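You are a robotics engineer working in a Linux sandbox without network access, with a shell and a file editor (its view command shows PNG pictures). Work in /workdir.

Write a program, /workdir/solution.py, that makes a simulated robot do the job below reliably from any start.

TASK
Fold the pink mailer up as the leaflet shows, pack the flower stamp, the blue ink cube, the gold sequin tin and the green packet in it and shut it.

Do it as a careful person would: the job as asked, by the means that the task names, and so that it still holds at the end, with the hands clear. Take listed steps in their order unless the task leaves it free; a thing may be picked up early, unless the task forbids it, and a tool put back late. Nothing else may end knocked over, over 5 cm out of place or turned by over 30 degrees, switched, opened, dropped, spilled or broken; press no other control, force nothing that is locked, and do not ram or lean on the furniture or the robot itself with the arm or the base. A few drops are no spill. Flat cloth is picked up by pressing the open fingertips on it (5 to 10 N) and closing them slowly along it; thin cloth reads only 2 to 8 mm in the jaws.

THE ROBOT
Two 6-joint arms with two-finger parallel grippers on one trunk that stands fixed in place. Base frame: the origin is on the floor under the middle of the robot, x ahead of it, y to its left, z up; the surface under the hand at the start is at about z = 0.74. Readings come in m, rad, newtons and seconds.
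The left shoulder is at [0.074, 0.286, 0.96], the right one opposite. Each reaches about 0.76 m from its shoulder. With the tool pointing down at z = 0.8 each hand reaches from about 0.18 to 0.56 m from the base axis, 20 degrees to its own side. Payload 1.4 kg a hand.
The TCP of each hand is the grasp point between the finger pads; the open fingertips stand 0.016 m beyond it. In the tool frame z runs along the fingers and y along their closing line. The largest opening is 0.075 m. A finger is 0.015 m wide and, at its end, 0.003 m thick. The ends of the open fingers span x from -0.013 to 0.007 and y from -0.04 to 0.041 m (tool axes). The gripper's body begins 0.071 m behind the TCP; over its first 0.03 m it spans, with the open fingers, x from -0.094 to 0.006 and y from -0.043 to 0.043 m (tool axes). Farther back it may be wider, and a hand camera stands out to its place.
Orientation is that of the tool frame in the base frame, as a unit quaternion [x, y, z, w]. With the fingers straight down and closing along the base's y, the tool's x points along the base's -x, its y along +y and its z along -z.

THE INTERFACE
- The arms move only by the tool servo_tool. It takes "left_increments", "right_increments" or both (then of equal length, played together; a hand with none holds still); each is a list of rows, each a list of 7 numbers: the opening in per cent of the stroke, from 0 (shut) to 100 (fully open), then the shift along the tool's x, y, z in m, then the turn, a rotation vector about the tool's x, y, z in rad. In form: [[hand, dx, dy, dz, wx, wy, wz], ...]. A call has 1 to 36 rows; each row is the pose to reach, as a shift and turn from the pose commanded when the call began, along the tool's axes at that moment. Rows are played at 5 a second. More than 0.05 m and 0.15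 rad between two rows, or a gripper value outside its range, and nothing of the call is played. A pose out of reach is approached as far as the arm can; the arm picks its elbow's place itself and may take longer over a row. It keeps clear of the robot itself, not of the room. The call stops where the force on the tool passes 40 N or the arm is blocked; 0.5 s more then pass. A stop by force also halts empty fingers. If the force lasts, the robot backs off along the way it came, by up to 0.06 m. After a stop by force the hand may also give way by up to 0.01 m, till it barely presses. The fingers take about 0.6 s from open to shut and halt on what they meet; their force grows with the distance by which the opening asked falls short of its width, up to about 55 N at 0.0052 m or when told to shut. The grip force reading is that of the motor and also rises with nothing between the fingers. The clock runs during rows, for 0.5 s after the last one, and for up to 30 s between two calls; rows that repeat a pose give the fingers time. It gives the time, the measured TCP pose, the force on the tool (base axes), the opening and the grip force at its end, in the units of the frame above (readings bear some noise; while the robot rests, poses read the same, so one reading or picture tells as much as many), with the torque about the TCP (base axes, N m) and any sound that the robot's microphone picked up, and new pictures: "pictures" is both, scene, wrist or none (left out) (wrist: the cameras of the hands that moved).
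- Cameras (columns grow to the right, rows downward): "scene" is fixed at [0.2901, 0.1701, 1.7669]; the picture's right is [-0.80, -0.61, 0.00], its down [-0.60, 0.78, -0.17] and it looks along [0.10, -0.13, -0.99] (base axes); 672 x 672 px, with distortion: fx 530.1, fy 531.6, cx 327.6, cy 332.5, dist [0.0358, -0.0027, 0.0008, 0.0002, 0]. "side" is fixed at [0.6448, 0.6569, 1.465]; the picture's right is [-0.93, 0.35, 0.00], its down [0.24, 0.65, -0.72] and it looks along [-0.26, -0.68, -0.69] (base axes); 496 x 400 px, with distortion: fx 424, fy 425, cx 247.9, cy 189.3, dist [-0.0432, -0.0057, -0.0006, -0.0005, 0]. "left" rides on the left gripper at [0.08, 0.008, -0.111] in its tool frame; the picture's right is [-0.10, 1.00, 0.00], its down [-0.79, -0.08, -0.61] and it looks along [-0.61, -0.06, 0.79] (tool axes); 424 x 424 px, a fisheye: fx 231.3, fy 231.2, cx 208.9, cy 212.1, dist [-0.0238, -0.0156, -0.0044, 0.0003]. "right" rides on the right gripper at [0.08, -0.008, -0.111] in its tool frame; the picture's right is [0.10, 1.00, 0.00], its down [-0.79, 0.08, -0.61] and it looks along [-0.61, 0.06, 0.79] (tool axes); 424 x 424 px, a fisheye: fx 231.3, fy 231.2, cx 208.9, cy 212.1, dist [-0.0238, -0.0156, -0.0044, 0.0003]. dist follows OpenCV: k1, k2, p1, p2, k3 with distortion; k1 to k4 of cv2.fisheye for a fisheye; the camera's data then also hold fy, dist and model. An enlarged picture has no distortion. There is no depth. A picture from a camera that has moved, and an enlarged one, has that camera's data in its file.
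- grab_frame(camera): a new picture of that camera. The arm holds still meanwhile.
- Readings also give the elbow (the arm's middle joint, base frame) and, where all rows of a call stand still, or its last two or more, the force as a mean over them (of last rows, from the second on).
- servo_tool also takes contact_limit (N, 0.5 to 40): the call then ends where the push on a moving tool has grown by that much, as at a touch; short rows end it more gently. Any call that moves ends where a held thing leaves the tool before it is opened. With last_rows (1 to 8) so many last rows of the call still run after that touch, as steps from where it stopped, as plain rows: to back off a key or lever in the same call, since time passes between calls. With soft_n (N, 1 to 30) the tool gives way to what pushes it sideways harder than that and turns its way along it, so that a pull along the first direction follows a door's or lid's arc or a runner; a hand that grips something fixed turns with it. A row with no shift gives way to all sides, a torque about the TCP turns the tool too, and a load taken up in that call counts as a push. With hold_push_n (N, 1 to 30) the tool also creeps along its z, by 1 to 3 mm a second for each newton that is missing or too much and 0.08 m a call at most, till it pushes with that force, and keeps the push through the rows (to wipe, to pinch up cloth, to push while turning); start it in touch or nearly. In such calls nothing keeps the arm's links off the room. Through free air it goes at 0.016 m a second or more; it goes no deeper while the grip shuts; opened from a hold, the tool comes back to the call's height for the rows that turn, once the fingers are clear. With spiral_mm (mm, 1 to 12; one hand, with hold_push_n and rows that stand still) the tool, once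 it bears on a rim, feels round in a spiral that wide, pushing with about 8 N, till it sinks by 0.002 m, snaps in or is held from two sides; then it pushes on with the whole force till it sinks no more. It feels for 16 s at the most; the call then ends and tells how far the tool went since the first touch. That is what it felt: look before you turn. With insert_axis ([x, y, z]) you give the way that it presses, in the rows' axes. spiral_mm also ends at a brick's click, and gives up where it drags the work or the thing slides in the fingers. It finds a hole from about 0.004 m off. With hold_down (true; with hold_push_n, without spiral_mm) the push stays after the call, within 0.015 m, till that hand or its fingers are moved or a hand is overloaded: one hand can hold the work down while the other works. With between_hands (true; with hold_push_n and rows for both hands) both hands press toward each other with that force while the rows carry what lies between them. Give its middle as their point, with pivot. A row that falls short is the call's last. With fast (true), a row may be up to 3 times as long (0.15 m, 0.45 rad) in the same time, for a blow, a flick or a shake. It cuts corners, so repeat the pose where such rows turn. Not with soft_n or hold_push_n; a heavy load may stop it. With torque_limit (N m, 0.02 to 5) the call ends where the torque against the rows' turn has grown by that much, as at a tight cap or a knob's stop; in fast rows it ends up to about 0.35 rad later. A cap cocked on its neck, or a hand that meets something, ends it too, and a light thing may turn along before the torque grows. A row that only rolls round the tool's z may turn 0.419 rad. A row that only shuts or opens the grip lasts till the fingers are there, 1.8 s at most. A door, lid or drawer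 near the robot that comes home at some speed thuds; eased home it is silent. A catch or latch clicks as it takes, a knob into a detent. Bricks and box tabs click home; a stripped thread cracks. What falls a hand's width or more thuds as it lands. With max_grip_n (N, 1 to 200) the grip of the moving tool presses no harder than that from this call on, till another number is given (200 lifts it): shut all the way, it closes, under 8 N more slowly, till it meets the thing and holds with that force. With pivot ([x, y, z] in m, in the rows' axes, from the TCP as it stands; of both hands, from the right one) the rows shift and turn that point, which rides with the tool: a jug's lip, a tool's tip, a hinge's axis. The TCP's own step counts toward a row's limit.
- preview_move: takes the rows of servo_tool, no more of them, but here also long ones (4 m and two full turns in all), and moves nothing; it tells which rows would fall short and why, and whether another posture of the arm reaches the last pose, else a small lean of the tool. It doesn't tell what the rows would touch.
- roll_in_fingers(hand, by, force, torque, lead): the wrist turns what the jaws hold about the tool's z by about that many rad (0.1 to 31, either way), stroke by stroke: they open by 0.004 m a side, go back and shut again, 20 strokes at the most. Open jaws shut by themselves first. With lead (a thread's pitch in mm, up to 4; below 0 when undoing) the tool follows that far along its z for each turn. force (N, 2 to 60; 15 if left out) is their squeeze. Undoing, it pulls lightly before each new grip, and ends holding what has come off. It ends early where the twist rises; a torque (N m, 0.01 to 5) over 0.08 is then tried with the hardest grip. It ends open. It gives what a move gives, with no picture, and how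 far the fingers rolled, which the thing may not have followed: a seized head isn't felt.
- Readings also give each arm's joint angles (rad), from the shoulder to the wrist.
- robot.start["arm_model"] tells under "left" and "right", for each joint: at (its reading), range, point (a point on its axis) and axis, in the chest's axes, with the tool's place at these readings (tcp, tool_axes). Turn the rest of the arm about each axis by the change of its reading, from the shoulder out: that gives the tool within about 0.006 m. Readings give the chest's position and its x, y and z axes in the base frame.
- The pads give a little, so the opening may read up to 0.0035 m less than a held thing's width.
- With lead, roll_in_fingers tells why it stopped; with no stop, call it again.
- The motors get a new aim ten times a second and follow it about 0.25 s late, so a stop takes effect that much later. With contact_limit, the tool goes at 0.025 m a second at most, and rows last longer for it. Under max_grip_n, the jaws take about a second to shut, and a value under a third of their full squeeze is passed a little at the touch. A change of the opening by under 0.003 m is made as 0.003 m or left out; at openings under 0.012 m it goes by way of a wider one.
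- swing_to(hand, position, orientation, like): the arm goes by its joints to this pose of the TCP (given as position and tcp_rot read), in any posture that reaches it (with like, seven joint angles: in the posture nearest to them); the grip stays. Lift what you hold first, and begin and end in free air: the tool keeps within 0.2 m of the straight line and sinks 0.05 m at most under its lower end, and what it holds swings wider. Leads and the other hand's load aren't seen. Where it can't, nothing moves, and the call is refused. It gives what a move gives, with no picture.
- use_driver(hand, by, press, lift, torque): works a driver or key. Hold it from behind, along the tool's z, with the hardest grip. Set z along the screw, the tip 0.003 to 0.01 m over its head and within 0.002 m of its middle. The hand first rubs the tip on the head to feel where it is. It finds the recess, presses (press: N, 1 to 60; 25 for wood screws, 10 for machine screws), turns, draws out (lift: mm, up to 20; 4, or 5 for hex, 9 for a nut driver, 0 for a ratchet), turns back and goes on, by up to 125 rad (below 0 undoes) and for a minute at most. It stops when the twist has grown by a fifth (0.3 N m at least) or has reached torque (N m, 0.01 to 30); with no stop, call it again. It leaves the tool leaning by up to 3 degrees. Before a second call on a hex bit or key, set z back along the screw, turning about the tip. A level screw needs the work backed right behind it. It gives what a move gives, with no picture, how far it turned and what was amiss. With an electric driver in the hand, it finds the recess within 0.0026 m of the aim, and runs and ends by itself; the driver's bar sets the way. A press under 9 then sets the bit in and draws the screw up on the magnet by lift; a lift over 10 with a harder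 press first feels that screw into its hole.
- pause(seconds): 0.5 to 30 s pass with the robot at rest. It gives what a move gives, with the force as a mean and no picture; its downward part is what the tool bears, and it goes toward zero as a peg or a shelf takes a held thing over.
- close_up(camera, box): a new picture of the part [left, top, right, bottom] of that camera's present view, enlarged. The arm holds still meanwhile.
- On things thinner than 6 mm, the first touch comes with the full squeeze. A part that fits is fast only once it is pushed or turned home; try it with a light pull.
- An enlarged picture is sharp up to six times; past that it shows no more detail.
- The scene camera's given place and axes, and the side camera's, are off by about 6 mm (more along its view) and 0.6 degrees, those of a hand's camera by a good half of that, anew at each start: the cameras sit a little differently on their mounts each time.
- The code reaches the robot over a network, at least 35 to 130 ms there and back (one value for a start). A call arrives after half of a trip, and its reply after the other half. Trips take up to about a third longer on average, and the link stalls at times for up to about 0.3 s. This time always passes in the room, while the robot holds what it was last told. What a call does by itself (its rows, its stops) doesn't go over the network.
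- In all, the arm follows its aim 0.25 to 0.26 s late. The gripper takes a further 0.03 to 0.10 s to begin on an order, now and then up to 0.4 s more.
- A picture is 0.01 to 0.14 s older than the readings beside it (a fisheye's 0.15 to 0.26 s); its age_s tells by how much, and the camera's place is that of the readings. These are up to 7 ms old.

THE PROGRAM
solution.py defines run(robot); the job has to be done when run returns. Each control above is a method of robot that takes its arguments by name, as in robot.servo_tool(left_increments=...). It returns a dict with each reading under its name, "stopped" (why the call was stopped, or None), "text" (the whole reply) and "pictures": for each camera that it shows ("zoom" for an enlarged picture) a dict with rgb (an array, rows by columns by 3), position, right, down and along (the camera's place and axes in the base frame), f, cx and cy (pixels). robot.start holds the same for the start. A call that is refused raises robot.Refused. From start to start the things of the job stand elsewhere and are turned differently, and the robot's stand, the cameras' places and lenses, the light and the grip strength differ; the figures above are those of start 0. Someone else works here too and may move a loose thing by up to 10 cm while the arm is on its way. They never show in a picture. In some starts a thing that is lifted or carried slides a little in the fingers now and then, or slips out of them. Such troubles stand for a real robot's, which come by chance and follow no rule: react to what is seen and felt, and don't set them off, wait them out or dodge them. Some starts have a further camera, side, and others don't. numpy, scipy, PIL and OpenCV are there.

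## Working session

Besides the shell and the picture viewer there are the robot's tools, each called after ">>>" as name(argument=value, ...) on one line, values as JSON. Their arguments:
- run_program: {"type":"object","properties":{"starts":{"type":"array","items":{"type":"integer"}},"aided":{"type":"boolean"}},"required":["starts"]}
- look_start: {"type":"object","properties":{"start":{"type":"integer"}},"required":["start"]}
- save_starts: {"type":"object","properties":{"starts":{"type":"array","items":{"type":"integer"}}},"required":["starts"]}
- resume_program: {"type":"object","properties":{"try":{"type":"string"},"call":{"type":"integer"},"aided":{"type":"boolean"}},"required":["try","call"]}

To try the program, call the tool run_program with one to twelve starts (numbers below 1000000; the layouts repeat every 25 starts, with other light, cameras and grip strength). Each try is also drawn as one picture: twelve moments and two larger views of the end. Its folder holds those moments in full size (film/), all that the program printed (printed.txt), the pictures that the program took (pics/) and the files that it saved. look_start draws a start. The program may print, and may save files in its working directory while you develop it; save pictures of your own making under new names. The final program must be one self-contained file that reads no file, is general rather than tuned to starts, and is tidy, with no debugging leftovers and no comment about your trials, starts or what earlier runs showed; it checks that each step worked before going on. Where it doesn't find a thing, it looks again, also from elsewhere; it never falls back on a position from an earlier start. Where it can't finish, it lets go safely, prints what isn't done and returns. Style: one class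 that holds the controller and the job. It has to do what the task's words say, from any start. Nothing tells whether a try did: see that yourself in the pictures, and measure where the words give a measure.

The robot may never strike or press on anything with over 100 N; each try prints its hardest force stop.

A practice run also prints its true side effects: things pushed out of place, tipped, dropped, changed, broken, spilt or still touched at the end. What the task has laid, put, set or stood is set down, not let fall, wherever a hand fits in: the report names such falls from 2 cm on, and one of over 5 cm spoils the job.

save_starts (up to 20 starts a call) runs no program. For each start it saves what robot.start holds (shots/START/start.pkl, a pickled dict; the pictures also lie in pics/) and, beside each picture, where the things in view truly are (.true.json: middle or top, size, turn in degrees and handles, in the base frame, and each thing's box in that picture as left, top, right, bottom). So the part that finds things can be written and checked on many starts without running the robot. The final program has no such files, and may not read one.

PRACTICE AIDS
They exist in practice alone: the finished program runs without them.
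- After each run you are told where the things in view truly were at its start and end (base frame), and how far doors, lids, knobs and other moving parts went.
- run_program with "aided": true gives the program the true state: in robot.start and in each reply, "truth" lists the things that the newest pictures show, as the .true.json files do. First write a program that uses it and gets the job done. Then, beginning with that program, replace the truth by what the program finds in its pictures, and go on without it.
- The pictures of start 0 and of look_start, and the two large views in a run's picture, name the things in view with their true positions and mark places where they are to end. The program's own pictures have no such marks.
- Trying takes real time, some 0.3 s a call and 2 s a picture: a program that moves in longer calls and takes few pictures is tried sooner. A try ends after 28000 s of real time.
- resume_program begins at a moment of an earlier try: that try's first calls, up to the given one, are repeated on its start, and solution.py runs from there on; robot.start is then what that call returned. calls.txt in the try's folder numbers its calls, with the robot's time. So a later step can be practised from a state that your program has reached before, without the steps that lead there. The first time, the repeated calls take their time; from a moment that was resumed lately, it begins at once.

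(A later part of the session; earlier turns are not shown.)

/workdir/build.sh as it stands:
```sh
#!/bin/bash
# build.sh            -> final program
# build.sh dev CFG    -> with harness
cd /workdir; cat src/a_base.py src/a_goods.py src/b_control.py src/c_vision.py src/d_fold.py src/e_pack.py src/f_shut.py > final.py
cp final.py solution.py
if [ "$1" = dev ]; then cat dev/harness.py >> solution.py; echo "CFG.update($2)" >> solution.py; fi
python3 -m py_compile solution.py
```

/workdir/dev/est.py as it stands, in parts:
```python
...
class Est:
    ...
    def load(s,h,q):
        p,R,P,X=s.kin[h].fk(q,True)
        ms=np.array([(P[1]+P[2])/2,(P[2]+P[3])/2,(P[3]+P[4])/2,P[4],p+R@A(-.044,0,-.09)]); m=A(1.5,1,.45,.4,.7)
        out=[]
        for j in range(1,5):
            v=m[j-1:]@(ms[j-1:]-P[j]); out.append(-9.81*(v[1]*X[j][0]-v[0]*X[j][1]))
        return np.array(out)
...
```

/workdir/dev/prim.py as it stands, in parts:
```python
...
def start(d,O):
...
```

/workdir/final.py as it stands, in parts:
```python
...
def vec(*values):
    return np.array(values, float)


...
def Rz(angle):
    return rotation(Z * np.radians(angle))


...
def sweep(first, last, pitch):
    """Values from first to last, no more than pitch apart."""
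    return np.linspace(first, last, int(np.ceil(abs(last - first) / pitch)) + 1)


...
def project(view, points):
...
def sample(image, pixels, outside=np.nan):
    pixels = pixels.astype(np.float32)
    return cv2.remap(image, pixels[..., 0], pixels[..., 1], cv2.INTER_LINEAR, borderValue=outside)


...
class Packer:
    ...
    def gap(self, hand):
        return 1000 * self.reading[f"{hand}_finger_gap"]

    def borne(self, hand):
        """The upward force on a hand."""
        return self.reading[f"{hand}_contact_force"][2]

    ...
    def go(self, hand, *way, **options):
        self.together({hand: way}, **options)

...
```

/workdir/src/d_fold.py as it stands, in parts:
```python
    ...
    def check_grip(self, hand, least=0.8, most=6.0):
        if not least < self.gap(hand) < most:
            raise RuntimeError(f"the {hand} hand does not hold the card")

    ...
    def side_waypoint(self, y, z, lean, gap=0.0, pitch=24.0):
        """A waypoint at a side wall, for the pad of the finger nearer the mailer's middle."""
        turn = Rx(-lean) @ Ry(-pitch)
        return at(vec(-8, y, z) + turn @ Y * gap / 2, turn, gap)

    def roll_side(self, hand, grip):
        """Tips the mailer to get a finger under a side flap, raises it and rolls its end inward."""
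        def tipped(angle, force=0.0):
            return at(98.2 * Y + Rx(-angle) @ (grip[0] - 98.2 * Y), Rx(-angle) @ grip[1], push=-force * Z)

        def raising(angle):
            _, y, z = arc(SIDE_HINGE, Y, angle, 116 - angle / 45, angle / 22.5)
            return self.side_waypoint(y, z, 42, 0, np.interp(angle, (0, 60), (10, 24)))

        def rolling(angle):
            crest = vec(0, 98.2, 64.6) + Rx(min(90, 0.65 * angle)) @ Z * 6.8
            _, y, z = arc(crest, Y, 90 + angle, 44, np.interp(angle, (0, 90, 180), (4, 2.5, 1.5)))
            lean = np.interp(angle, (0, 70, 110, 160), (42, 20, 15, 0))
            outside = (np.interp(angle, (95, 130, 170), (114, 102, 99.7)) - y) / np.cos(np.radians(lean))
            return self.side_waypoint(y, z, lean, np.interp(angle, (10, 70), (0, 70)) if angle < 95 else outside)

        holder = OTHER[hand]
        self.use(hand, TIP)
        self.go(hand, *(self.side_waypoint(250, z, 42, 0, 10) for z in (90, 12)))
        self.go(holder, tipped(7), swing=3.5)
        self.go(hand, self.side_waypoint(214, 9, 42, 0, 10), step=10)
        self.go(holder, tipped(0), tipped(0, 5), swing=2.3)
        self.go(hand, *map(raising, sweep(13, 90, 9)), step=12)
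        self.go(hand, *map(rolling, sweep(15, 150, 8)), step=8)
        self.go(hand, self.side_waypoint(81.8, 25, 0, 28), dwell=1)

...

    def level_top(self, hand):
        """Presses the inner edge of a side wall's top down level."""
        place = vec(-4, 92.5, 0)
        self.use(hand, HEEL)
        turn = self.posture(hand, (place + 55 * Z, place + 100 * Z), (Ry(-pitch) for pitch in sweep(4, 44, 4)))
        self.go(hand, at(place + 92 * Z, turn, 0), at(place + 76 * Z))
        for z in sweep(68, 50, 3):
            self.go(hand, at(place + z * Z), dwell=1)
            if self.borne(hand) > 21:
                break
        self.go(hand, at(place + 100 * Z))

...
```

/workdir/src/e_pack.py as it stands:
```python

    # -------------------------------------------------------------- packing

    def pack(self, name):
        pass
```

```bash
cd /workdir; cut -c1-190 runs/088_start21/log.txt | grep -v '   all' | head -30; grep -n "gap" runs/07[0-9]_start12/printed.txt | head -0; ls dev; grep -l "click" runs/07*/printed.txt runs/08[0-3]*/printed.txt
```

```text
== 6 the right wall @159 t=269.7 real=0
#160 t=272.4 hold_front l tip=[-60.7  55.8  31.3] err=[-1.1  0.8 -0.7] rot=0.1 F=[ 0.  -0.   0.2] gap=40.2 q=[ 10  18 136  15  55 -70]
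#161 t=275.3 pinch l tip=[-62.3  55.2  30.6] err=[-0.8  0.2 -1.4] rot=0.3 F=[ 0.4 -0.3 -0. ] gap=2.3 q=[ 10  18 136  15  55 -70]
#162 t=276.3 hold_front l tip=[-63.3  56.2  30. ] err=[-1.8  1.2 -2. ] rot=0.3 F=[-1.   1.1  2.7] gap=2.3 q=[ 10  18 136  15  56 -70]
  look12 #165 share=0.89 box=[397.8 134.4   8.2] d=[-7.2 -2.6  0.2] tilt=0.0 back=69/69 LFE=98/91 LBE=100/91
#166 t=281.1 right_back r tip=[ 101.2 -177.6   36.6] err=[1.8 0.4 1.5] rot=0.3 F=[ 1.1  0.4 -0.7] gap=0.0 q=[12 65 73  8 31 29]
#167 t=283.2 right_back r tip=[ 99.  -78.5  34.8] err=[-0.4 -0.5 -0.4] rot=0.1 F=[-0.2 -1.5  1.6] gap=0.0 q=[23 67 71 -5 38 45]
#168 t=285.0 right_back r tip=[ 61.  -79.5  38.5] err=[ 0.5 -1.5 -1.1] rot=0.2 F=[ 4.4 -1.5 -0.4] gap=0.0 q=[ 24  59  87 -14  39  46]
#169 t=286.6 right_back r tip=[  84.2 -176.9   39.9] err=[ 0.9  1.1 -1.1] rot=0.4 F=[-1.3 -0.2 -0.5] gap=0.0 q=[13 61 80  5 32 30]
#170 t=289.1 roll_side r tip=[  -7.9 -250.    13.1] err=[ 0.1 -0.   1.1] rot=0.5 F=[-1.3  0.1  0.8] gap=0.0 q=[  9  44 106  12  47  11]
#171 t=290.1 roll_side l tip=[-60.9  60.8  35.9] err=[ 0.6  1.5 -1.1] rot=0.6 F=[ 1.2  0.6 -0.2] gap=2.3 q=[  5  18 138  14  48 -74]
#172 t=291.5 roll_side r tip=[  -8.9 -213.3    9.7] err=[-0.9  0.7  0.7] rot=0.2 F=[-0.5 -0.5 -0.2] gap=0.0 q=[ 14  44 107   6  49  18]
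#173 t=293.3 roll_side l tip=[-62.2  55.9  30.5] err=[-0.7  0.9 -1.5] rot=0.1 F=[-0.9  0.2  7.5] gap=2.3 q=[ 10  18 137  14  56 -70]
#174 t=297.9 roll_side r tip=[  -8.1 -104.   115.1] err=[-0.1 -1.8 -0.4] rot=0.7 F=[-1.7 -1.2  0.7] gap=0.0 q=[ 32  25 115  -6  66  43]
#175 t=302.3 roll_side r tip=[ -4.  -82.7  30.9] err=[4.  1.7 4.4] rot=1.1 F=[-1.1 -0.7  4.5] gap=32.0 q=[ 47  45  87  23 102  39]
#176 t=303.7 roll_side r tip=[ -3.  -88.4  29.2] err=[5.  7.4 4.2] rot=2.3 F=[-0.3  0.2  1.6] gap=28.5 q=[ 47  45  87  23 103  38]
#177 t=305.7 lock_side r tip=[ -4.6 -89.   31.7] err=[ 3.4  4.8 -0.3] rot=1.8 F=[ 0.5 -2.7 -0.2] gap=18.3 q=[ 47  45  86  25 103  39]
Traceback (most recent call last):
  File "solution.py", line 1396, in attempt
    step(*arguments)
    ~~~~^^^^^^^^^^^^
  File "solution.py", line 1226, in fold_side
    locked = self.lock_side(hand)
  File "solution.py", line 1197, in lock_side
    self.check_grip(hand, 5, 13)
    ~~~~~~~~~~~~~~~^^^^^^^^^^^^^
  File "solution.py", line 823, in check_grip
    raise RuntimeError(f"the {hand} hand does not hold the card")
RuntimeError: the right hand does not hold the card

c1.py
dry.py
dry2.py
dry3.py
dry4.py
e1.py
e10.py
e11.py
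e12.py
e13.py
e14.py
e15.py
e16.py
e17.py
e18.py
e19.py
e2.py
e20.py
e21.py
e22.py
e23.py
e24.py
e25.py
e26.py
e27.py
e28.py
e29.py
e3.py
e30.py
e31.py
e32.py
e33.py
e34.py
e35.py
e36.py
e37.py
e38.py
e39.py
e4.py
e40.py
e41.py
e42.py
e43.py
e44.py
e45.py
e46.py
e47.py
e48.py
e49.py
e5.py
e50.py
e51.py
e52.py
e53.py
e54.py
e55.py
e56.py
e57.py
e58.py
e59.py
e6.py
e60.py
e7.py
e8.py
e9.py
est.py
geo.py
harness.py
help.py
kin.py
lay.py
lib.py
model.py
old_solution.py
prim.py
prim2.py
prim3.py
prim4.py
prim5.py
probe.py
t1.py
util.py
wall.py
runs/074_start12/printed.txt
runs/077_start12/printed.txt
runs/078_start12/printed.txt
```

```bash
cd /workdir; stat -c '%y %n' runs/087_start*/state_0.pkl runs/087_start*/state_6.pkl runs/085*/state_0.pkl; cut -c1-220 runs/078_start12/printed.txt | tail -42
```

```text
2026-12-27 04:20:23.110267765 +0000 runs/087_start21/state_0.pkl
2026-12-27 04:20:22.367680814 +0000 runs/087_start4/state_0.pkl
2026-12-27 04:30:19.810309178 +0000 runs/087_start21/state_6.pkl
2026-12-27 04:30:11.623539503 +0000 runs/087_start4/state_6.pkl
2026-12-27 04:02:05.389945715 +0000 runs/085_start12/state_0.pkl
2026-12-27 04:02:06.850795510 +0000 runs/085_start13/state_0.pkl
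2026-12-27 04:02:05.376958936 +0000 runs/085_start4/state_0.pkl
#191 t=392.2 l tip=[ -6.4  92.5 124.5] err=[-1.4 -1.5 -1.5] rot=0.3 F=[-0.6  0.2 -0.9] gap=60.2
#192 t=396.2 r tip=[ -4.6 -95.8  74.8] err=[ 0.4 -1.8  0.8] rot=0.3 F=[ 0.1 -1.   0.5] gap=60.2
#193 t=397.8 r tip=[ -5.6 -96.1  64.1] err=[-0.6 -2.1 -1.9] rot=0.2 F=[ 0.9  0.7 11.4] gap=60.2
   ang: front=90.2 back=89.2 lid=-21.4* outerL=89.6 topL=83.8 innerL=95.6 topR=79.6 innerR=99.6 | [0.406, 0.116, 0.741] 6.0 0
#194 t=398.8 r tip=[ -7.1 -97.5  62.1] err=[-2.1 -3.5 -3.9] rot=0.7 F=[ 3.1 -1.4 21.9] gap=59.9
   ang: front=90.2 back=89.2* lid=-21.4* outerL=89.6 topL=83.8 innerL=95.6 topR=79.7 innerR=99.6 | [0.406, 0.116, 0.741] 6.0 0
#195 t=401.8 l tip=[113.   72.1 132.3] err=[ 3.1  2.1 -0.7] rot=0.6 F=[2.1 2.7 1.3] gap=0.0
#196 t=403.1 l tip=[ 56.6  71.4 145.8] err=[22.2  1.4  6.5] rot=5.9 F=[7.6 8.1 7.5] gap=0.0
   ang: back=91.0 lid=2.9 tuck=5.6 wingL=8.8 wingR=-0.3 | [0.4, 0.117, 0.743] 9.0 1
#197 t=405.4 l tip=[ 88.  188.3 140.1] err=[ 0.5 -1.7 -1.6] rot=0.1 F=[-1.4 -0.4 -0.3] gap=0.0
   ang: back=90.9 lid=-9.3 tuck=5.6* wingL=3.0 wingR=-0.3 | [0.4, 0.117, 0.741] 9.0 0
#198 t=407.4 r tip=[ -7.1 -93.9 125.4] err=[-2.1  0.1 -0.6] rot=0.1 F=[-0.9 -0.7 -0.5] gap=60.2
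   gave way 23.2
#199 t=409.7 r tip=[  90.2 -126.6  254.2] err=[-0.2 -1.9  0.5] rot=0.4 F=[-1.8 -1.1  0.2] gap=60.2
   gave way 1.9
#200 t=411.7 r tip=[ 78.1 -44.3 168. ] err=[-1.  -2.3  0.5] rot=0.3 F=[-0.8  0.4  0.2] gap=60.2
#201 t=415.1 r tip=[ 78.1 -44.1 169.3] err=[-1.  -2.1  1.8] rot=0.3 F=[-0.   0.4  1. ] gap=2.5
#202 t=416.3 r tip=[ 51.6 -43.6 170.1] err=[-1.2 -1.6  2. ] rot=0.9 F=[1.2 0.6 3.9] gap=2.5
   ang: back=90.9 lid=3.8 tuck=1.0 wingL=3.0 wingR=-0.3 | [0.401, 0.118, 0.742] 8.0 0
#203 t=417.2 l tip=[ 77.3 191.2 138.5] err=[ 0.9 -0.7 -1.9] rot=0.2 F=[ 1.8  0.  -0.4] gap=0.0
#204 t=418.4 l tip=[ 78.5 121.3 136.9] err=[ 2.1 -0.7 -3.5] rot=0.3 F=[ 1.2 -0.1 -0.9] gap=0.0
#205 t=420.6 l tip=[ 20.   94.9 131.3] err=[ 3.8  3.5 -2.8] rot=1.4 F=[ 2.4  3.  -0.3] gap=0.0
   ang: back=90.9 lid=4.0 tuck=0.8 wingL=83.1 wingR=-0.3 | [0.398, 0.117, 0.742] 10.0 0
#206 t=422.6 l tip=[ 38.8  52.6 137.2] err=[0.2 1.4 0.8] rot=0.5 F=[-0.9  0.9 -1. ] gap=0.0
   ang: back=90.9 lid=4.8 tuck=0.8 wingL=152.5 wingR=-0.3 | [0.406, 0.117, 0.742] 8.0 0
#208 t=430.4 l tip=[ 16.5 169.7 135.7] err=[-2.1 -1.9  1.4] rot=0.1 F=[-0.8 -0.4  0.2] gap=0.0
   ang: back=90.9 lid=5.0 tuck=0.7 wingL=88.8 wingR=-0.3 | [0.406, 0.117, 0.742] 8.0 0
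#209 t=433.0 r tip=[  63.  -125.5  251.3] err=[-0.7 -1.6 -0.7] rot=0.2 F=[-1.5  0.  -0.5] gap=50.1
   ang: back=90.9 lid=-4.9 tuck=0.7 wingL=88.7 wingR=-0.3 | [0.404, 0.121, 0.741] 8.0 0
#210 t=434.8 l tip=[ 62.9 121.9 256.7] err=[-0.8 -2.   0.6] rot=0.3 F=[-1.6  0.  -0.4] gap=59.9
#211 t=436.6 l tip=[ 63.7  41.8 168.3] err=[-0.  -0.2 -0.4] rot=0.4 F=[-0.1  0.3 -0.4] gap=59.9
#212 t=439.8 l tip=[ 63.2  42.3 166.9] err=[-0.5  0.3 -1.7] rot=0.3 F=[-1.8 -0.5 -0.1] gap=2.5
#213 t=440.5 l tip=[ 52.4  41.5 167.2] err=[-0.5 -0.5 -0.9] rot=0.5 F=[ 2.2 -0.4  0.5] gap=2.5
   ang: back=90.9 lid=3.8 tuck=0.6 wingL=88.7 wingR=-0.3 | [0.405, 0.122, 0.742] 9.0 0
#214 t=442.3 r tip=[  75.2 -193.5  139.4] err=[-1.2 -1.5 -1. ] rot=0.1 F=[ 2.5 -0.3 -0.7] gap=0.0
#215 t=443.5 r tip=[  77.  -124.3  140.5] err=[ 0.6 -2.3  0.1] rot=0.2 F=[-1.7  0.1  1.1] gap=0.0
#216 t=445.7 r tip=[ 22.  -95.6 132.8] err=[ 5.8 -4.2 -1.2] rot=1.6 F=[ 2.3 -1.9 -0.5] gap=0.0
   ang: back=90.9 lid=3.2 tuck=0.5 wingL=88.7 wingR=74.8 | [0.397, 0.122, 0.742] 7.0 0
#217 t=447.7 r tip=[ 40.4 -53.2 137.5] err=[ 1.8 -2.   1.1] rot=0.2 F=[-1.9 -1.6 -0.2] gap=0.0
   ang: back=90.9 lid=5.0 tuck=0.5 wingL=88.7 wingR=153.6 | [0.409, 0.124, 0.742] 9.0 0
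#219 t=455.4 r tip=[  18.9 -172.5  132.8] err=[ 0.3 -0.9 -1.5] rot=0.4 F=[ 2.5  0.3 -0.4] gap=0.0
   ang: back=90.9 lid=5.0 tuck=0.5 wingL=88.7 wingR=89.8 | [0.409, 0.124, 0.742] 9.0 0
```

```bash
cd /workdir; grep -n "def " dev/prim4.py dev/prim5.py | head -40; ls -t dev/e*.py | head -8; grep -n -A28 "def lock" dev/prim*.py | cut -c1-230 | tail -45
```

```text
dev/prim4.py:1:def sync(d,h):
dev/prim4.py:5:def ear(d,h,end,O,wait=5,r=44,u=30,wall=None):
dev/prim4.py:7:    def w(a,out=0,up=0,F=0,dx=0):
dev/prim4.py:20:def call(s,name,**kw):
dev/prim4.py:26:def grab_side(d,h,O,x=-8,z=30,pitch=24):
dev/prim4.py:28:    def w(a=0,F=0,gap=0,up=0):
dev/prim4.py:32:def side(d,h,O,tilt):
dev/prim4.py:39:def press_top(d,h,O,N=15):
dev/prim4.py:46:def press_top(d,h,O,N=24,y=92.5,x=0):
dev/prim4.py:53:def seat(d,h,O):
dev/prim4.py:60:def stand(d,h,O,N=22,x=-5,lean=30,gap=60):
dev/prim4.py:68:def lidpt(L,r,y,w=0,b=88): return A(61.5,0,1.5)+Ry(-b)@A(63.2,0,0)+Ry(-L)@A(r,y,w)
dev/prim4.py:69:def pinch(d,h,O,L0,L=96,lean=55,r=104,y=42):
dev/prim4.py:71:    def w(L,gap,out=0,r=r): 
dev/prim4.py:76:def wing(d,h,O,L=96,top=160,wait=5,r=74,rad=40):
dev/prim4.py:78:    def w(a,F=0,out=0):
dev/prim5.py:1:def stand(d,h,O,N=18,x=-5,lean=55,gap=60,y=96):
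dev/prim5.py:9:def tuckpt(L,t,w,y,n=0): return lidpt(L,119.1,y,b=90.5)+Ry(-L-t)@A(w,0,n)
dev/prim5.py:10:def prefold(d,h,O,L1=80,top=96,lean=52):
dev/prim5.py:11:    def w(t,gap,out=0):
dev/prim5.py:18:def steer(d,h,O,y=30,w0=42):
dev/prim5.py:20:    def w(L,t,up=0,F=1):
dev/prim5.py:30:def steer(d,h,O,y=-15,w0=38):
dev/prim5.py:34:    def f(L,t):
dev/prim5.py:37:    def w(L,t,up=0,F=1): return W(d,mp(h,tuckpt(L,t,w0,y,-1.5-up)),Mf(L+t-180),100,F*f(L,t))
dev/prim5.py:45:def shut(d,h,O):
dev/prim5.py:47:    def w(L,up=0): return W(d,mp(h,lidpt(L,105,0,-1.5-up,b=90.5)),M,0)
dev/prim5.py:54:def corner(d,h,O,y=10,lean=25,u=38):
dev/prim5.py:58:    def span(a,b,F=0):
dev/prim5.py:61:    def push(L,t,up=0,F=0): a=P1(L,t,45,up); return span(a,a+v*np.interp(L,(100,125),(1,1))+UP*np.interp(L,(90,136),(15,0)),F)
dev/prim5.py:68:    def press(L,F=1,up=0): b=P2(L,up); return span(b-Ry(-8)@X*66,b,F)
dev/prim5.py:75:def corner(d,h,O,y=-5,lean=35,u=38):
dev/prim5.py:79:    def span(a,b,F=(0,0,0)):
dev/prim5.py:81:    def f(L,t,w):
dev/prim5.py:84:    def push(L,t,up=0,F=0):
dev/prim5.py:95:    def press(L,F=1,up=0): b=P2(L,up); return span(b-Ry(-8)@X*66,b,(0,0,-F))
dev/e60.py
dev/e59.py
dev/e58.py
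dev/e57.py
dev/e56.py
dev/e55.py
dev/e54.py
dev/e53.py
```

```bash
cd /workdir; sed -n 32,59p dev/prim4.py | cut -c1-250; grep -n -A22 "def roll\|def squeeze\|def tuck\|def lock" dev/prim3.py | cut -c1-250 | tail -50; grep -B14 -A6 -n "click" runs/077_start12/printed.txt | cut -c1-200 | head -70
```

```text
def side(d,h,O,tilt):
    o=OTHER[h]; under(d,h,O,tilt); d.go(**{o:[tilt(0,5)]}); lift(d,h,O); w,roll=rollw(d,h)
    for lo,hi in((0,45),(45,85),(85,105),(105,130),(130,150),(150,165)):
        d.go(**{h:[roll(a) for a in np.linspace(lo,hi,4)[1:]]},step=.008,pictures='wrist'); d.angles(O)
    for g_ in(16,12,9):
        d.go(**{h:[w(94.8-g_/2,24,0,g_)]},hold=3,pictures='both'); d.angles(O); print(d.r[h+'_grasp_force'])
    d.go(**{h:[w(94.8-15,24,0,30),w(94.8-15,24,0,30),w(94.8-15,100,0,30)]},pictures='both'); d.angles(O)
def press_top(d,h,O,N=15):
    d.off[h]=A(0,0,.016); M=mir(h,Ry(-12)@Rz(-90))
    one(d,h,mp(h,(0,94,90)),mp(h,(0,94,76)),M=M,g=0)
    for z in(70,68,66,64,62,60,58):
        one(d,h,mp(h,(0,94,z)),hold=1,pictures='wrist'); d.angles(O)
        if d.F(h)[2]>N: break
    one(d,h,mp(h,(0,94,100)),pictures='both'); d.angles(O)
def press_top(d,h,O,N=24,y=92.5,x=0):
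    d.off[h]=A(0,0,.016); M=mir(h,Ry(-4))
    one(d,h,mp(h,(x,y,90)),mp(h,(x,y,76)),M=M,g=0)
    for z in(68,65,62,59,56,53,50):
        one(d,h,mp(h,(x,y,z)),hold=1,pictures='wrist'); d.angles(O)
        if d.F(h)[2]>N: break
    one(d,h,mp(h,(x,y,100)),pictures='both'); d.angles(O)
def seat(d,h,O):
    w,roll=rollw(d,h)
    d.go(**{h:[w(94.3,30,0,0)]},hold=3,max_grip_n=55); d.go(**{h:[w(94.3,29,0,0)]},hold=3,pictures='wrist',max_grip_n=14); d.angles(O)
    for z in(23,19,15,11):
        r=d.go(**{h:[w(94.3,z,0,0)]},hold=1,pictures='wrist'); d.angles(O)
        if 'click' in (r.get('heard') or '') or d.F(h)[2]>30: break
    d.go(**{h:[w(94.3-15,z+5,0,30)]},hold=2,max_grip_n=200); d.go(**{h:[w(94.8-15,100,0,30)]},pictures='wrist'); d.angles(O)
35:def rollw(d,h,x=-8,pitch=24,r=44):
36-    def w(y,z,lean,gap=0,pitch=pitch):
37-        M=Rx(-lean)@Ry(-pitch); return W(d,mp(h,A(x,y,z)+M@Y*gap/2),mir(h,M),gap/.75)
38:    def roll(a):
39-        t=np.radians(min(90,a*.65)); c=A(0,98.2-6.8*np.sin(t),64.6+6.8*np.cos(t))
40-        p,_=polar(c,Y,90+a,r,np.interp(a,(0,90,180),(4,2.5,1.5))); lean=np.interp(a,(0,70,110,160),(42,20,15,0))
41-        gap=np.interp(a,(10,70),(0,70)) if a<95 else (np.interp(a,(95,130,170),(114,102,99.7))-p[1])/np.cos(np.radians(lean))
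42-        return w(p[1],p[2],lean,gap)
43-    return w,roll
44-def earpt(end,th,e,u=50.1,i=47):
45-    th,e=np.radians([th,e]); v=i*np.sin(e)
46-    return A(end*(61.5+u*np.cos(th)-v*np.sin(th)),94.8+i*np.cos(e),1.5+u*np.sin(th)+v*np.cos(th))
47-def tips(d,h,O,N=8):
48-    t=d.tang(); S='L' if h=='left' else 'R'; d.off[h]=A(.0005,0,.016)
49-    def w(th,dz=0,F=0):
50-        b=earpt(1,max(th,t['back']),t['bear'+S]); f=earpt(-1,max(th,t['front']),t['fear'+S]); v=b-f
51-        p=(b+f)/2; p[2]=earpt(1,th,90)[2]+dz
52-        return W(d,mp(h,p),mir(h,Rz(-90+np.degrees(np.arctan2(v[1],v[0])))@Ry(-4)),(np.hypot(v[0],v[1])-3)/.75,(0,0,-F))
53-    a0=min(t['back'],t['front'])
54-    d.go(**{h:[w(a0,50),w(a0,9)]},pictures='wrist'); d.angles(O)
55-    for lo,hi in((a0,75),(75,84),(84,91)):
56-        d.go(**{h:[w(a) for a in np.linspace(lo,hi,4)[lo>a0:]]},step=.003,pictures='wrist',hold=1); d.angles(O)
57-    d.go(**{h:[w(91,0,N*.4)]},pictures='wrist',hold=1); d.angles(O)
58-def front(d,O,top=154):
59-    h='left'; M=Rx(-33)@Ry(-18)@Rz(-90); H=A(-61.5,48,1.5)
60-    unhold(d,'right',90)
1-#170 t=363.7 l tip=[-3.3 87.6 27.2] err=[ 4.7 -8.2  2.2] rot=2.7 F=[ 1.3 -1.9  0.4] gap=28.0
2-   ang: outerL=89.1 topL=97.7 innerL=62.5 topR=70.3 innerR=109.8 | [0.407, 0.115, 0.741] 6.0 0
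3-#171 t=365.7 l tip=[-4.8 92.1 31.8] err=[ 3.2 -1.7 -0.2] rot=0.6 F=[ 0.1  0.1 -3. ] gap=8.4
4-   ang: outerL=90.1 topL=67.8 innerL=112.2 topR=70.5 innerR=109.5 | [0.406, 0.116, 0.742] 6.0 0
5-47.8
6-#172 t=367.1 l tip=[-5.4 91.9 30.6] err=[ 2.6 -1.9  0.6] rot=0.5 F=[-0.7 -0.9 -0.7] gap=9.0
7-   ang: outerL=90.1 topL=68.0 innerL=112.0 topR=70.5 innerR=109.6 | [0.406, 0.116, 0.742] 6.0 0
8-15.0
9-#173 t=368.0 l tip=[-6.1 91.9 28.7] err=[ 1.9 -1.9  2.7] rot=0.5 F=[-1.5 -0.1  8. ] gap=9.0
10-   ang: outerL=90.0 topL=68.6 innerL=111.4 topR=70.3 innerR=109.7 | [0.406, 0.116, 0.741] 6.0 0
11-14.7
12-#174 t=369.0 l tip=[-6.1 92.1 28.2] err=[ 1.9 -1.7  5.2] rot=0.5 F=[-2.3  1.2 11.8] gap=9.0
13-   ang: outerL=89.9 topL=72.3 innerL=107.9 topR=70.3 innerR=109.8 | [0.406, 0.116, 0.741] 6.0 0
14-15.0
15:   >> 175 heard: click, click {'heard': 'click, click'}
16-#175 t=370.0 l tip=[-5.6 91.9 25.3] err=[ 2.4 -1.9  5.3] rot=0.6 F=[-4.2  1.1 18. ] gap=9.2
17:   >> heard: click, click
18-   ang: outerL=90.2 topL=80.4 innerL=99.9 topR=70.3 innerR=109.8 | [0.406, 0.116, 0.741] 6.0 0
19-16.1
20-#176 t=371.0 l tip=[-4.7 92.5 23. ] err=[ 3.3 -1.3  6. ] rot=0.7 F=[-3.4  1.1 18.3] gap=9.2
21-   ang: outerL=90.2 topL=80.5 innerL=99.9 topR=70.3 innerR=109.8 | [0.406, 0.116, 0.741] 6.0 0
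22-16.1
23-#177 t=371.9 l tip=[-3.9 91.4 19.2] err=[ 4.1 -2.4  5.2] rot=0.9 F=[-3.7  1.8 18.1] gap=9.2
```

```bash
cd /workdir; python3 - <<'E'
p='src/d_fold.py'; s=open(p).read()
old=s[s.index("        self.go(hand, self.side_waypoint(81.8, 25, 0, 28), dwell=1)"):s.index("    def level_top")]
new='''
    def squeeze_side(self, hand):
        """Shuts the fingers on a rolled side wall while they rub upward, which lifts its tabs over the base."""
        for _ in range(3):
            self.go(hand, self.side_waypoint(80.8, 22, 0, 30), step=8, dwell=1, grip=200)
            self.go(hand, *(self.side_waypoint(*pad, 0, gap) for pad, gap in
                            [((82.8, 27), 25), ((84.8, 32), 20), ((86.8, 36), 16), ((89.8, 39), 10), ((93.8, 40), 0)]),
                    dwell=3, grip=55)
            if self.gap(hand) < 12:
                break
            self.go(hand, self.side_waypoint(78.8, 40, 0, 32), dwell=1, grip=200)
        self.check_grip(hand, 5, 12)

    def lock_side(self, hand):
        """Draws a squeezed side wall down till its tabs click into the base."""
        clicks = self.clicks
        self.squeeze_side(hand)
        self.go(hand, self.side_waypoint(93.8, 37, 0), dwell=3, grip=14)
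        for z in sweep(32, 14, 3):
            if self.clicks >= clicks + 2 or self.borne(hand) > 30:
                break
            self.go(hand, self.side_waypoint(93.8, z, 0), dwell=1)
        self.go(hand, self.side_waypoint(78.8, z + 5, 0, 30), dwell=2, grip=200)
        self.go(hand, self.side_waypoint(79.8, 100, 0, 30))
        return self.clicks > clicks

'''
s=s.replace(old,new)
open(p,'w').write(s)
E
./build.sh dev "retry=False,resume=('087_start21',6),trace=[6],stop=9"
```

```text
(no output)
```

>>> resume_program(try="087_start21", call=159, aided=true)

```text
start 21: the program ran to its end; ended at 411 s after 93 calls; force stops 0; side effects: none; picture: runs/089_start21/film.png
truly, at the start (base frame, m): pink mailer middle [0.281, 0.224, 0.741], turned -58.0 degrees; flower stamp middle [0.259, -0.343, 0.757], turned -11.0 degrees; pink mailer inside top [0.284, 0.226, 0.743], turned -58.0 degrees; blue ink cube middle [0.28, -0.273, 0.757], turned -25.0 degrees; gold sequin tin middle [0.302, -0.202, 0.757], turned -17.0 degrees; green packet middle [0.323, -0.132, 0.757], turned -13.0 degrees; pink mailer right front ear middle [0.269, 0.071, 0.741], turned to -0.0 degrees (shut 90.0, open 0.0); pink mailer right outer wall middle [0.351, 0.114, 0.741], turned to 0.0 degrees (shut 90.0, open 0.0); pink mailer right wall top middle [0.37, 0.085, 0.741], turned to 0.0 degrees (shut 90.0, open 0.0); swap goods board middle [0.291, -0.238, 0.744], turned -17.0 degrees; pink mailer right inner wall middle [0.388, 0.056, 0.741], turned to 0.0 degrees (shut 90.0, open 0.0); pink mailer front wall middle [0.203, 0.174, 0.741], turned to 0.0 degrees (shut 90.0, open 0.0); pink mailer right back ear middle [0.424, 0.17, 0.741], turned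 to 0.0 degrees (shut 90.0, open 0.0); pink mailer back wall middle [0.36, 0.274, 0.741], turned to -0.0 degrees (shut 90.0, open 0.0); pink mailer left front ear middle [0.138, 0.278, 0.741], turned to -0.0 degrees (shut 90.0, open 0.0); pink mailer left outer wall middle [0.211, 0.334, 0.741], turned to 0.0 degrees (shut 90.0, open 0.0)
truly, at the end (base frame, m): pink mailer middle [0.411, 0.066, 0.741], turned -82.0 degrees; flower stamp middle [0.259, -0.343, 0.757], turned -11.0 degrees; pink mailer inside top [0.415, 0.067, 0.743], turned -82.0 degrees; blue ink cube middle [0.28, -0.273, 0.757], turned -25.0 degrees; gold sequin tin middle [0.302, -0.202, 0.757], turned -17.0 degrees; green packet middle [0.323, -0.132, 0.757], turned -13.0 degrees; pink mailer left lid wing middle [0.482, 0.188, 0.86], turned to 1.1 degrees (shut 90.0, open 0.0); pink mailer left wall top middle [0.397, 0.161, 0.804], turned to 92.9 degrees (shut 90.0, open 0.0); pink mailer right wall top middle [0.425, -0.028, 0.804], turned to 90.7 degrees (shut 90.0, open 0.0); pink mailer right lid wing middle [0.515, -0.03, 0.859], turned to -1.4 degrees (shut 90.0, open 0.0); pink mailer left outer wall middle [0.397, 0.164, 0.773], turned to 89.6 degrees (shut 90.0, open 0.0); pink mailer left inner wall middle [0.398, 0.157, 0.773], turned to 86.5 degrees (shut 90.0, open 0.0); pink mailer right outer wall middle [0.425, -0.031, 0.773], turned to 89.6 degrees (shut 90.0, open 0.0); pink mailer left front ear middle [0.364, 0.156, 0.772], turned to 89.5 degrees (shut 90.0, open 0.0); pink mailer right front ear middle [0.391, -0.033, 0.772], turned to 89.5 degrees (shut 90.0, open 0.0); pink mailer right inner wall middle [0.424, -0.024, 0.773], turned to 88.7 degrees (shut 90.0,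 open 0.0)
truly, parts that move: pink mailer right front ear turns from 90 (shut) to 0 (open) degrees: -0 at the start, -0 to 90.4 on the way, 89.5 at the end; pink mailer right outer wall turns from 90 (shut) to 0 (open) degrees: 0 at the start, 0 to 90.4 on the way, 89.6 at the end; pink mailer right wall top turns from 90 (shut) to 0 (open) degrees: 0 at the start, -0.2 to 99.3 on the way, 90.7 at the end; pink mailer right inner wall turns from 90 (shut) to 0 (open) degrees: 0 at the start, 0 to 110.7 on the way, 88.7 at the end; pink mailer front wall turns from 90 (shut) to 0 (open) degrees: 0 at the start, 0 to 90.9 on the way, 90.2 at the end; pink mailer right back ear turns from 90 (shut) to 0 (open) degrees: 0 at the start, 0 to 91.1 on the way, 89.5 at the end; pink mailer back wall turns from 90 (shut) to 0 (open) degrees: -0 at the start, -0 to 92.2 on the way, 89.2 at the end; pink mailer left front ear turns from 90 (shut) to 0 (open) degrees: -0 at the start, -0 to 91.1 on the way, 89.5 at the end
== 6 the right wall @159 t=269.7 real=0
  look12 #165 share=0.88 box=[398.1 134.3   8.2] d=[-7.9 -2.7  0.2] tilt=0.0 back=69/69 LFE=98/91 LBE=101/91
  look13 #203 share=0.87 box=[396.9 131.1   8.2] d=[-7.1 -3.9  0.2] tilt=0.0 LBE=99/90
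== 7 the left wall @203 t=335.1 real=220
  look14 #209 share=0.88 box=[396.6 129.9   8.3] d=[-7.4 -4.1  0.3] tilt=0.0 back=88/88
  look15 #241 share=0.86 box=[396.  132.2   8.3] d=[-7.  -2.8 -0.7] tilt=0.0 RT=87/92
== 8 bringing the box near @241 t=393.6 real=349
  look16 #252 share=0.88 box=[403.7  63.4   8.1] d=[-7.3 -2.6  0.1] tilt=0.0 lid=-22 RT=85/91
== 9 the right wing @252 t=411.0 real=374
```

```bash
cd /workdir; cut -c1-150 runs/089_start21/log.txt | grep -v '   all' | sed -n '14,100p' | sed 's/LFE=[0-9]* LBE=[0-9]*//'
```

```text
      true front=90 back=92 lid=-27  RFE=89 RBE=86 RW=-6 [404. 136.   7.   0.]
#169 t=286.5 right_back r tip=[  84.2 -177.5   40.1] err=[ 1.   0.5 -0.9] rot=0.3 F=[ 0.8  0.2 -0. ] gap=0.0 q=[12 61 80  5 31 30]
      true front=90  RBE=86 [404. 137.   8.   0.]
#170 t=289.1 roll_side r tip=[  -8.5 -249.5   13.1] err=[-0.5  0.5  1.1] rot=0.3 F=[-0.4  0.8  0.7] gap=0.0 q=[  9  44 106  12  48  11]
      true front=90 back=85  [404. 137.   8.   0.]
#171 t=290.3 roll_side l tip=[-61.4  60.6  35.4] err=[ 0.1  1.3 -1.6] rot=0.9 F=[-0.4 -0.7  0.8] gap=2.3 q=[  5  18 138  14  49 -74]
      true front=90 back=85  LO=6 [405. 138.   8.   6.]
#172 t=291.8 roll_side r tip=[  -9.7 -213.4    8.8] err=[-1.7  0.6 -0.2] rot=0.2 F=[-0.3 -0.1 -0.2] gap=0.0 q=[ 14  45 107   7  49  17]
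      true front=90 back=85  LO=6 RFE=89 [405. 138.   8.   6.]
#173 t=293.7 roll_side l tip=[-62.6  56.5  30. ] err=[-1.1  1.5 -2. ] rot=0.2 F=[-1.4  1.1  7.8] gap=2.3 q=[ 10  18 137  14  56 -70]
      true front=90  RFE=89 RBE=86 RO=8 RT=5 RI=4 [405. 137.   9.   0.]
#174 t=298.3 roll_side r tip=[  -8.6 -103.1  115. ] err=[-0.6 -0.9 -0.5] rot=0.7 F=[-0.9 -1.2  0.3] gap=0.0 q=[ 32  25 115  -5  66  43]
      true front=90  RFE=89 RBE=89 RO=83 RT=7 RI=6 [405. 137.   9.   0.]
#175 t=303.2 roll_side r tip=[ -4.2 -81.8  30.8] err=[3.8 2.5 4.2] rot=1.0 F=[ 0.2 -1.4  2.9] gap=32.8 q=[ 47  45  87  23 102  39]
      true front=90 back=86  RFE=90 RBE=91 RO=90 RT=99 RI=46 [405. 137.   9.   0.]
#176 t=304.4 squeeze_side r tip=[ -2.8 -87.1  25.9] err=[5.2 8.7 3.9] rot=2.4 F=[-1.2  0.9  1.7] gap=30.8 q=[ 47  46  87  23 103  39]
      true front=90 back=86  RFE=90 RBE=90 RO=90 RT=99 RI=54 [405. 137.   9.   0.]
#177 t=306.6 squeeze_side r tip=[ -8.5 -96.3  36.5] err=[-0.5 -2.5 -3.5] rot=0.7 F=[ 0.8 -0.7 -4.2] gap=8.6 q=[ 47  45  86  28 104  38]
      true front=91 back=86  RFE=90 RBE=90 RO=90 RT=69 RI=111 [403. 132.   8.   1.]
#178 t=308.0 lock_side r tip=[ -8.8 -96.7  35.6] err=[-0.8 -2.9 -1.4] rot=0.8 F=[ 1.7  0.3 -2.2] gap=9.0 q=[ 47  45  86  28 104  38]
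      true front=91 back=86  RFE=90 RBE=90 RO=90 RT=70 RI=110 [403. 132.   8.   1.]
#179 t=309.0 lock_side r tip=[ -8.6 -96.5  33. ] err=[-0.5 -2.7  1. ] rot=0.7 F=[-0.8 -1.1  1.3] gap=9.0 q=[ 47  45  86  27 104  38]
      true front=91 back=86  RFE=90 RBE=90 RO=90 RT=70 RI=110 [403. 132.   8.   1.]
#180 t=310.0 lock_side r tip=[ -8.1 -95.7  30.5] err=[-0.  -1.9  1.5] rot=0.6 F=[-1.1 -0.7  0.8] gap=9.0 q=[ 47  45  86  27 104  38]
      true front=91 back=86  RFE=90 RBE=90 RO=90 RT=70 RI=110 [403. 134.   8.   0.]
#181 t=311.0 lock_side r tip=[ -8.1 -95.5  29.3] err=[-0.1 -1.7  3.3] rot=0.5 F=[-0.6  0.2  6.9] gap=9.0 q=[ 47  45  86  26 104  38]
      true front=90 back=86  RFE=90 RBE=90 RO=90 RT=70 RI=110 [403. 134.   8.   0.]
#182 t=312.0 lock_side r tip=[ -7.8 -96.6  28.4] err=[ 0.2 -2.8  5.4] rot=0.6 F=[-1.4 -1.5 10.7] gap=9.0 q=[ 47  45  86  26 104  38]
      true front=90 back=86  RFE=90 RBE=90 RO=90 RT=70 RI=110 [403. 134.   8.   0.]
#183 t=313.0 lock_side r tip=[ -7.7 -95.9  27.6] err=[ 0.3 -2.1  7.6] rot=0.6 F=[-2.5 -0.8 14.2] gap=9.0 q=[ 47  45  86  26 104  38]
      true front=90 back=86  RFE=90 RBE=90 RO=90 RT=71 RI=109 [403. 134.   8.   0.]
#184 t=314.0 lock_side r tip=[ -7.5 -96.7  27. ] err=[ 0.5 -2.9 10. ] rot=0.8 F=[-3.4 -2.  17.6] gap=9.0 q=[ 47  45  87  26 105  38]
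      true front=90 back=86  RFE=90 RBE=90 RO=90 RT=75 RI=105 [403. 134.   8.   0.]
   heard 185 click, click
#185 t=315.5 lock_side r tip=[ -7.1 -96.8  25.2] err=[ 0.9 -3.  11.2] rot=1.2 F=[-4.7 -4.  20.3] gap=9.4 q=[ 48  46  86  26 105  38]
      true front=90 back=86  RFE=90 RBE=90 RO=90 RT=80 RI=101 [403. 134.   8.   0.]
#186 t=316.7 lock_side r tip=[ -8.5 -96.1  18. ] err=[-0.5 -2.3 -1. ] rot=0.5 F=[-1.1 -1.1  0.1] gap=30.0 q=[ 47  47  87  25 104  38]
      true front=90 back=88  RFE=90 RBE=90 RO=90 RT=80 RI=100 [403. 134.   8.   0.]
#187 t=318.1 lock_side r tip=[ -7.4 -95.5  97.9] err=[ 0.6 -0.6 -2.1] rot=0.3 F=[-0.5  0.2 -0.4] gap=30.0 q=[ 47  39  80  39 104  38]
      true front=90  RFE=90 RBE=90 RO=90 RT=80 RI=100 [403. 134.   8.   0.]
#188 t=319.5 level_top r tip=[ -2.8 -93.1  76.4] err=[ 1.2 -0.6  0.4] rot=0.5 F=[-1.9 -1.5 -1.8] gap=0.0 q=[43 58 50 62 94 36]
      true front=90  RFE=90 RBE=90 RO=90 RT=80 RI=100 [403. 134.   8.   0.]
#189 t=320.5 level_top r tip=[ -3.5 -92.5  67.8] err=[ 0.6  0.1 -0.2] rot=0.4 F=[-0.3  0.5  0.6] gap=0.0 q=[43 58 51 61 94 36]
      true front=90  RFE=90 RBE=90 RO=90 RT=80 RI=100 [403. 134.   8.   0.]
#190 t=321.5 level_top r tip=[ -3.1 -93.   65.1] err=[ 0.9 -0.5  0.1] rot=0.4 F=[2.5 1.9 2. ] gap=0.0 q=[43 59 51 60 93 36]
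      true front=90  RFE=90 RBE=90 RO=90 RT=80 RI=100 [403. 134.   8.   0.]
#191 t=322.5 level_top r tip=[ -3.2 -93.   64.8] err=[ 0.9 -0.5  2.8] rot=0.5 F=[1.3 2.1 5.3] gap=0.0 q=[43 58 52 60 93 36]
      true front=90  RFE=90 RBE=90 RO=90 RT=80 RI=100 [403. 134.   8.   0.]
#192 t=323.5 level_top r tip=[ -3.2 -92.4  64. ] err=[0.8 0.1 5. ] rot=0.6 F=[2.4 2.  9.9] gap=0.0 q=[43 58 52 59 93 36]
      true front=90  RFE=90 RBE=90 RO=90 RT=81 RI=98 [403. 134.   8.   0.]
#193 t=324.5 level_top r tip=[ -3.6 -91.5  62.6] err=[0.4 1.  6.6] rot=0.5 F=[ 1.5  1.6 11.1] gap=0.0 q=[43 58 52 59 93 36]
      true front=90  RFE=90 RBE=90 RO=90 RT=85 RI=95 [403. 134.   8.   0.]
#194 t=325.5 level_top r tip=[ -3.6 -91.5  61.2] err=[0.4 1.  8.2] rot=0.7 F=[ 1.9  0.8 14.2] gap=0.0 q=[43 58 53 58 93 36]
      true front=90  RFE=90 RBE=90 RO=90 RT=91 RI=90 [403. 134.   8.   0.]
#195 t=326.5 level_top r tip=[ -4.2 -91.5  59.9] err=[-0.2  1.   9.9] rot=0.7 F=[ 0.7 -0.4 18. ] gap=0.0 q=[43 58 53 58 93 36]
      true front=90  RFE=90 RBE=90 RO=90 RT=94 RI=86 [403. 134.   8.   0.]
#196 t=327.5 level_top r tip=[ -4.1 -92.8  98.5] err=[-0.1 -0.3 -1.5] rot=0.5 F=[-1.9 -1.  -1.1] gap=0.0 q=[43 57 46 66 93 36]
      true front=90  RFE=90 RBE=90 RO=90 RT=93 RI=86 [403. 134.   8.   0.]
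#197 t=330.5 rest r tip=[ -19.3 -199.3  129.6] err=[ 2.  -0.2 -0.4] rot=0.4 F=[-0.7  0.1 -0.2] gap=74.9 q=[ 28  26  95  43  61 -63]
      true front=90 back=88  RFE=90 RO=90 RT=93 [403. 134.   8.   0.]
#198 t=332.3 release l tip=[-61.2  54.5  31.9] err=[ 0.3 -0.5 -0.1] rot=0.2 F=[ 1.   0.1 -0.8] gap=32.4 q=[ 10  18 136  15  56 -70]
      true front=90 back=88  RFE=90 RO=90 RT=93 [404. 135.   8.   0.]
#199 t=333.7 withdraw l tip=[-62.2  95.   86.7] err=[-0.7 -0.2 -2.6] rot=0.1 F=[-0.6  0.2 -1.7] gap=32.4 q=[  2   7 133  34  54 -79]
      true front=90  RFE=90 RO=90 RT=93 [404. 135.   8.   0.]
#200 t=335.1 rest l tip=[  0.1 199.8 129.1] err=[-1.1 -0.4 -0.9] rot=0.3 F=[-1.2 -0.5 -0.1] gap=74.9 q=[ -16   18  107   63   59 -104]
      true LBE=90 RFE=90 RO=90 RT=93 RI=86 [404. 135.   8.   0.]
  look13 #203 share=0.87 box=[396.9 131.1   8.2] d=[-7.1 -3.9  0.2] tilt=0.0 LBE=99/90
== 7 the left wall @203 t=335.1 real=220
#204 t=339.8 hold_side r tip=[ -8.4 -93.7  30.9] err=[-0.4  1.1  0.9] rot=0.1 F=[-0.6 -0.   0.7] gap=32.4 q=[ 47  45  87  26 104  38]
#205 t=342.8 pinch r tip=[ -8.6 -94.   30.2] err=[-0.6  0.8  0.2] rot=0.1 F=[-0.8 -0.5  1.1] gap=9.0 q=[ 47  45  87  26 104  38]
#206 t=343.8 hold_side r tip=[ -8.8 -95.4  28.7] err=[-0.8 -0.6 -1.3] rot=0.2 F=[1.4 1.1 8.8] gap=9.0 q=[ 47  44  88  25 104  38]
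  look14 #209 share=0.88 box=[396.6 129.9   8.3] d=[-7.4 -4.1  0.3] tilt=0.0 back=88/88
#210 t=349.3 roll_side l tip=[ -8.3 249.7  12.3] err=[-0.3 -0.3  0.3] rot=0.3 F=[ 0.3 -0.5  1.9] gap=0.0 q=[-35  44 107  40  47 -28]
#211 t=350.5 roll_side r tip=[ -7.6 -98.   30.2] err=[0.4 0.4 0. ] rot=0.3 F=[-0.4  0.8  2.5] gap=9.0 q=[44 41 96 17 97 37]
#212 t=351.8 roll_side l tip=[ -7.9 214.4   7.6] err=[ 0.1  0.4 -1.4] rot=0.3 F=[-0.5 -0.6  1. ] gap=0.0 q=[-30  42 113  32  46 -21]
#213 t=353.6 roll_side r tip=[ -9.1 -95.3  28.3] err=[-1.1 -0.5 -1.7] rot=0.2 F=[2.2 0.1 9.6] gap=9.0 q=[ 47  44  89  25 104  37]
#214 t=358.2 roll_side l tip=[ -7.3 103.7 114.4] err=[ 0.7  1.5 -1.1] rot=0.4 F=[ 1.1  2.  -0.5] gap=0.0 q=[-11   8 138   6  50  16]
#215 t=362.6 roll_side l tip=[-4.9 81.8 28.7] err=[ 3.1 -2.5  2.1] rot=0.9 F=[-1.2  0.1  2.5] gap=31.6 q=[ 15  20 132   5  96  21]
#216 t=363.8 squeeze_side l tip=[-3.8 88.  23.9] err=[ 4.2 -7.8  1.9] rot=2.2 F=[ 0.4 -0.4  3.4] gap=28.9 q=[ 15  21 133   4  97  21]
#217 t=366.0 squeeze_side l tip=[-8.9 96.  36.9] err=[-0.9  2.2 -3.1] rot=0.9 F=[ 1.1 -1.2 -5.4] gap=8.6 q=[ 15  19 131  10  99  20]
#218 t=367.3 lock_side l tip=[-8.5 96.4 35.9] err=[-0.5  2.6 -1.1] rot=0.6 F=[-0.3 -0.4 -1.3] gap=9.0 q=[ 15  19 131  10  99  20]
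#219 t=368.3 lock_side l tip=[-8.9 96.9 30.9] err=[-0.9  3.1 -1.1] rot=0.9 F=[0.2 0.1 1.3] gap=9.0 q=[ 15  20 132   9  99  20]
#220 t=369.3 lock_side l tip=[-7.8 96.4 29.1] err=[0.3 2.6 0.1] rot=0.7 F=[0.2 0.8 1.2] gap=9.0 q=[ 15  20 132   8  99  20]
#221 t=370.2 lock_side l tip=[-7.3 96.5 26.5] err=[0.7 2.7 0.5] rot=0.5 F=[0.2 1.1 2.7] gap=9.0 q=[ 15  21 132   7  99  20]
#222 t=371.2 lock_side l tip=[-7.2 96.3 25.5] err=[0.8 2.5 2.5] rot=0.7 F=[-4.7  1.4 13.8] gap=9.0 q=[ 15  21 132   7  99  20]
   heard 223 click, click
#223 t=372.7 lock_side l tip=[-7.  96.1 25.1] err=[1.  2.3 5.1] rot=1.0 F=[-5.   2.  21.5] gap=9.0 q=[ 15  21 132   6  99  20]
```

```bash
cd /workdir; sed -i 's/for z in sweep(32, 14, 3):/for z in sweep(32, 5, 3):/' src/d_fold.py; ./build.sh; cat > dev/g0.py <<'E'
exec(open('/workdir/final.py').read())
import pickle,json,glob
ims=[]
for k in (0,5,7,11,12,18,21,22):
    st=pickle.load(open(f'/workdir/shots/{k}/start.pkl','rb'))
    T={a['name']:a for f in glob.glob(f'/workdir/shots/{k}/**/*.true.json',recursive=True) for a in json.load(open(f))['things']}
    cam='right' if k in(0,21) else 'scene'
    p=st['pictures'][cam]; v=dict(p,place=1000*np.array(p['position']),axes=np.c_[p['right'],p['down'],p['along']])
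    c=1000*np.array(T['blue ink cube']['centre'])/2+1000*np.array(T['gold sequin tin']['centre'])/2; yaw=T['gold sequin tin']['yaw']
    u,w=np.meshgrid(np.arange(-70,70,.5),np.arange(-170,170,.5),indexing='ij')
    P=np.stack([u,w,0*u],-1)@Rz(yaw).T+vec(c[0],c[1],766)
    ims.append(sample(p['rgb'],project(v,P).reshape(*u.shape,2),0)[...,::-1])
cv2.imwrite('/workdir/v/a.png',np.vstack([np.hstack(ims[i:i+2]) for i in range(0,8,2)]))
E
python3 dev/g0.py
```

```text
(no output)
```

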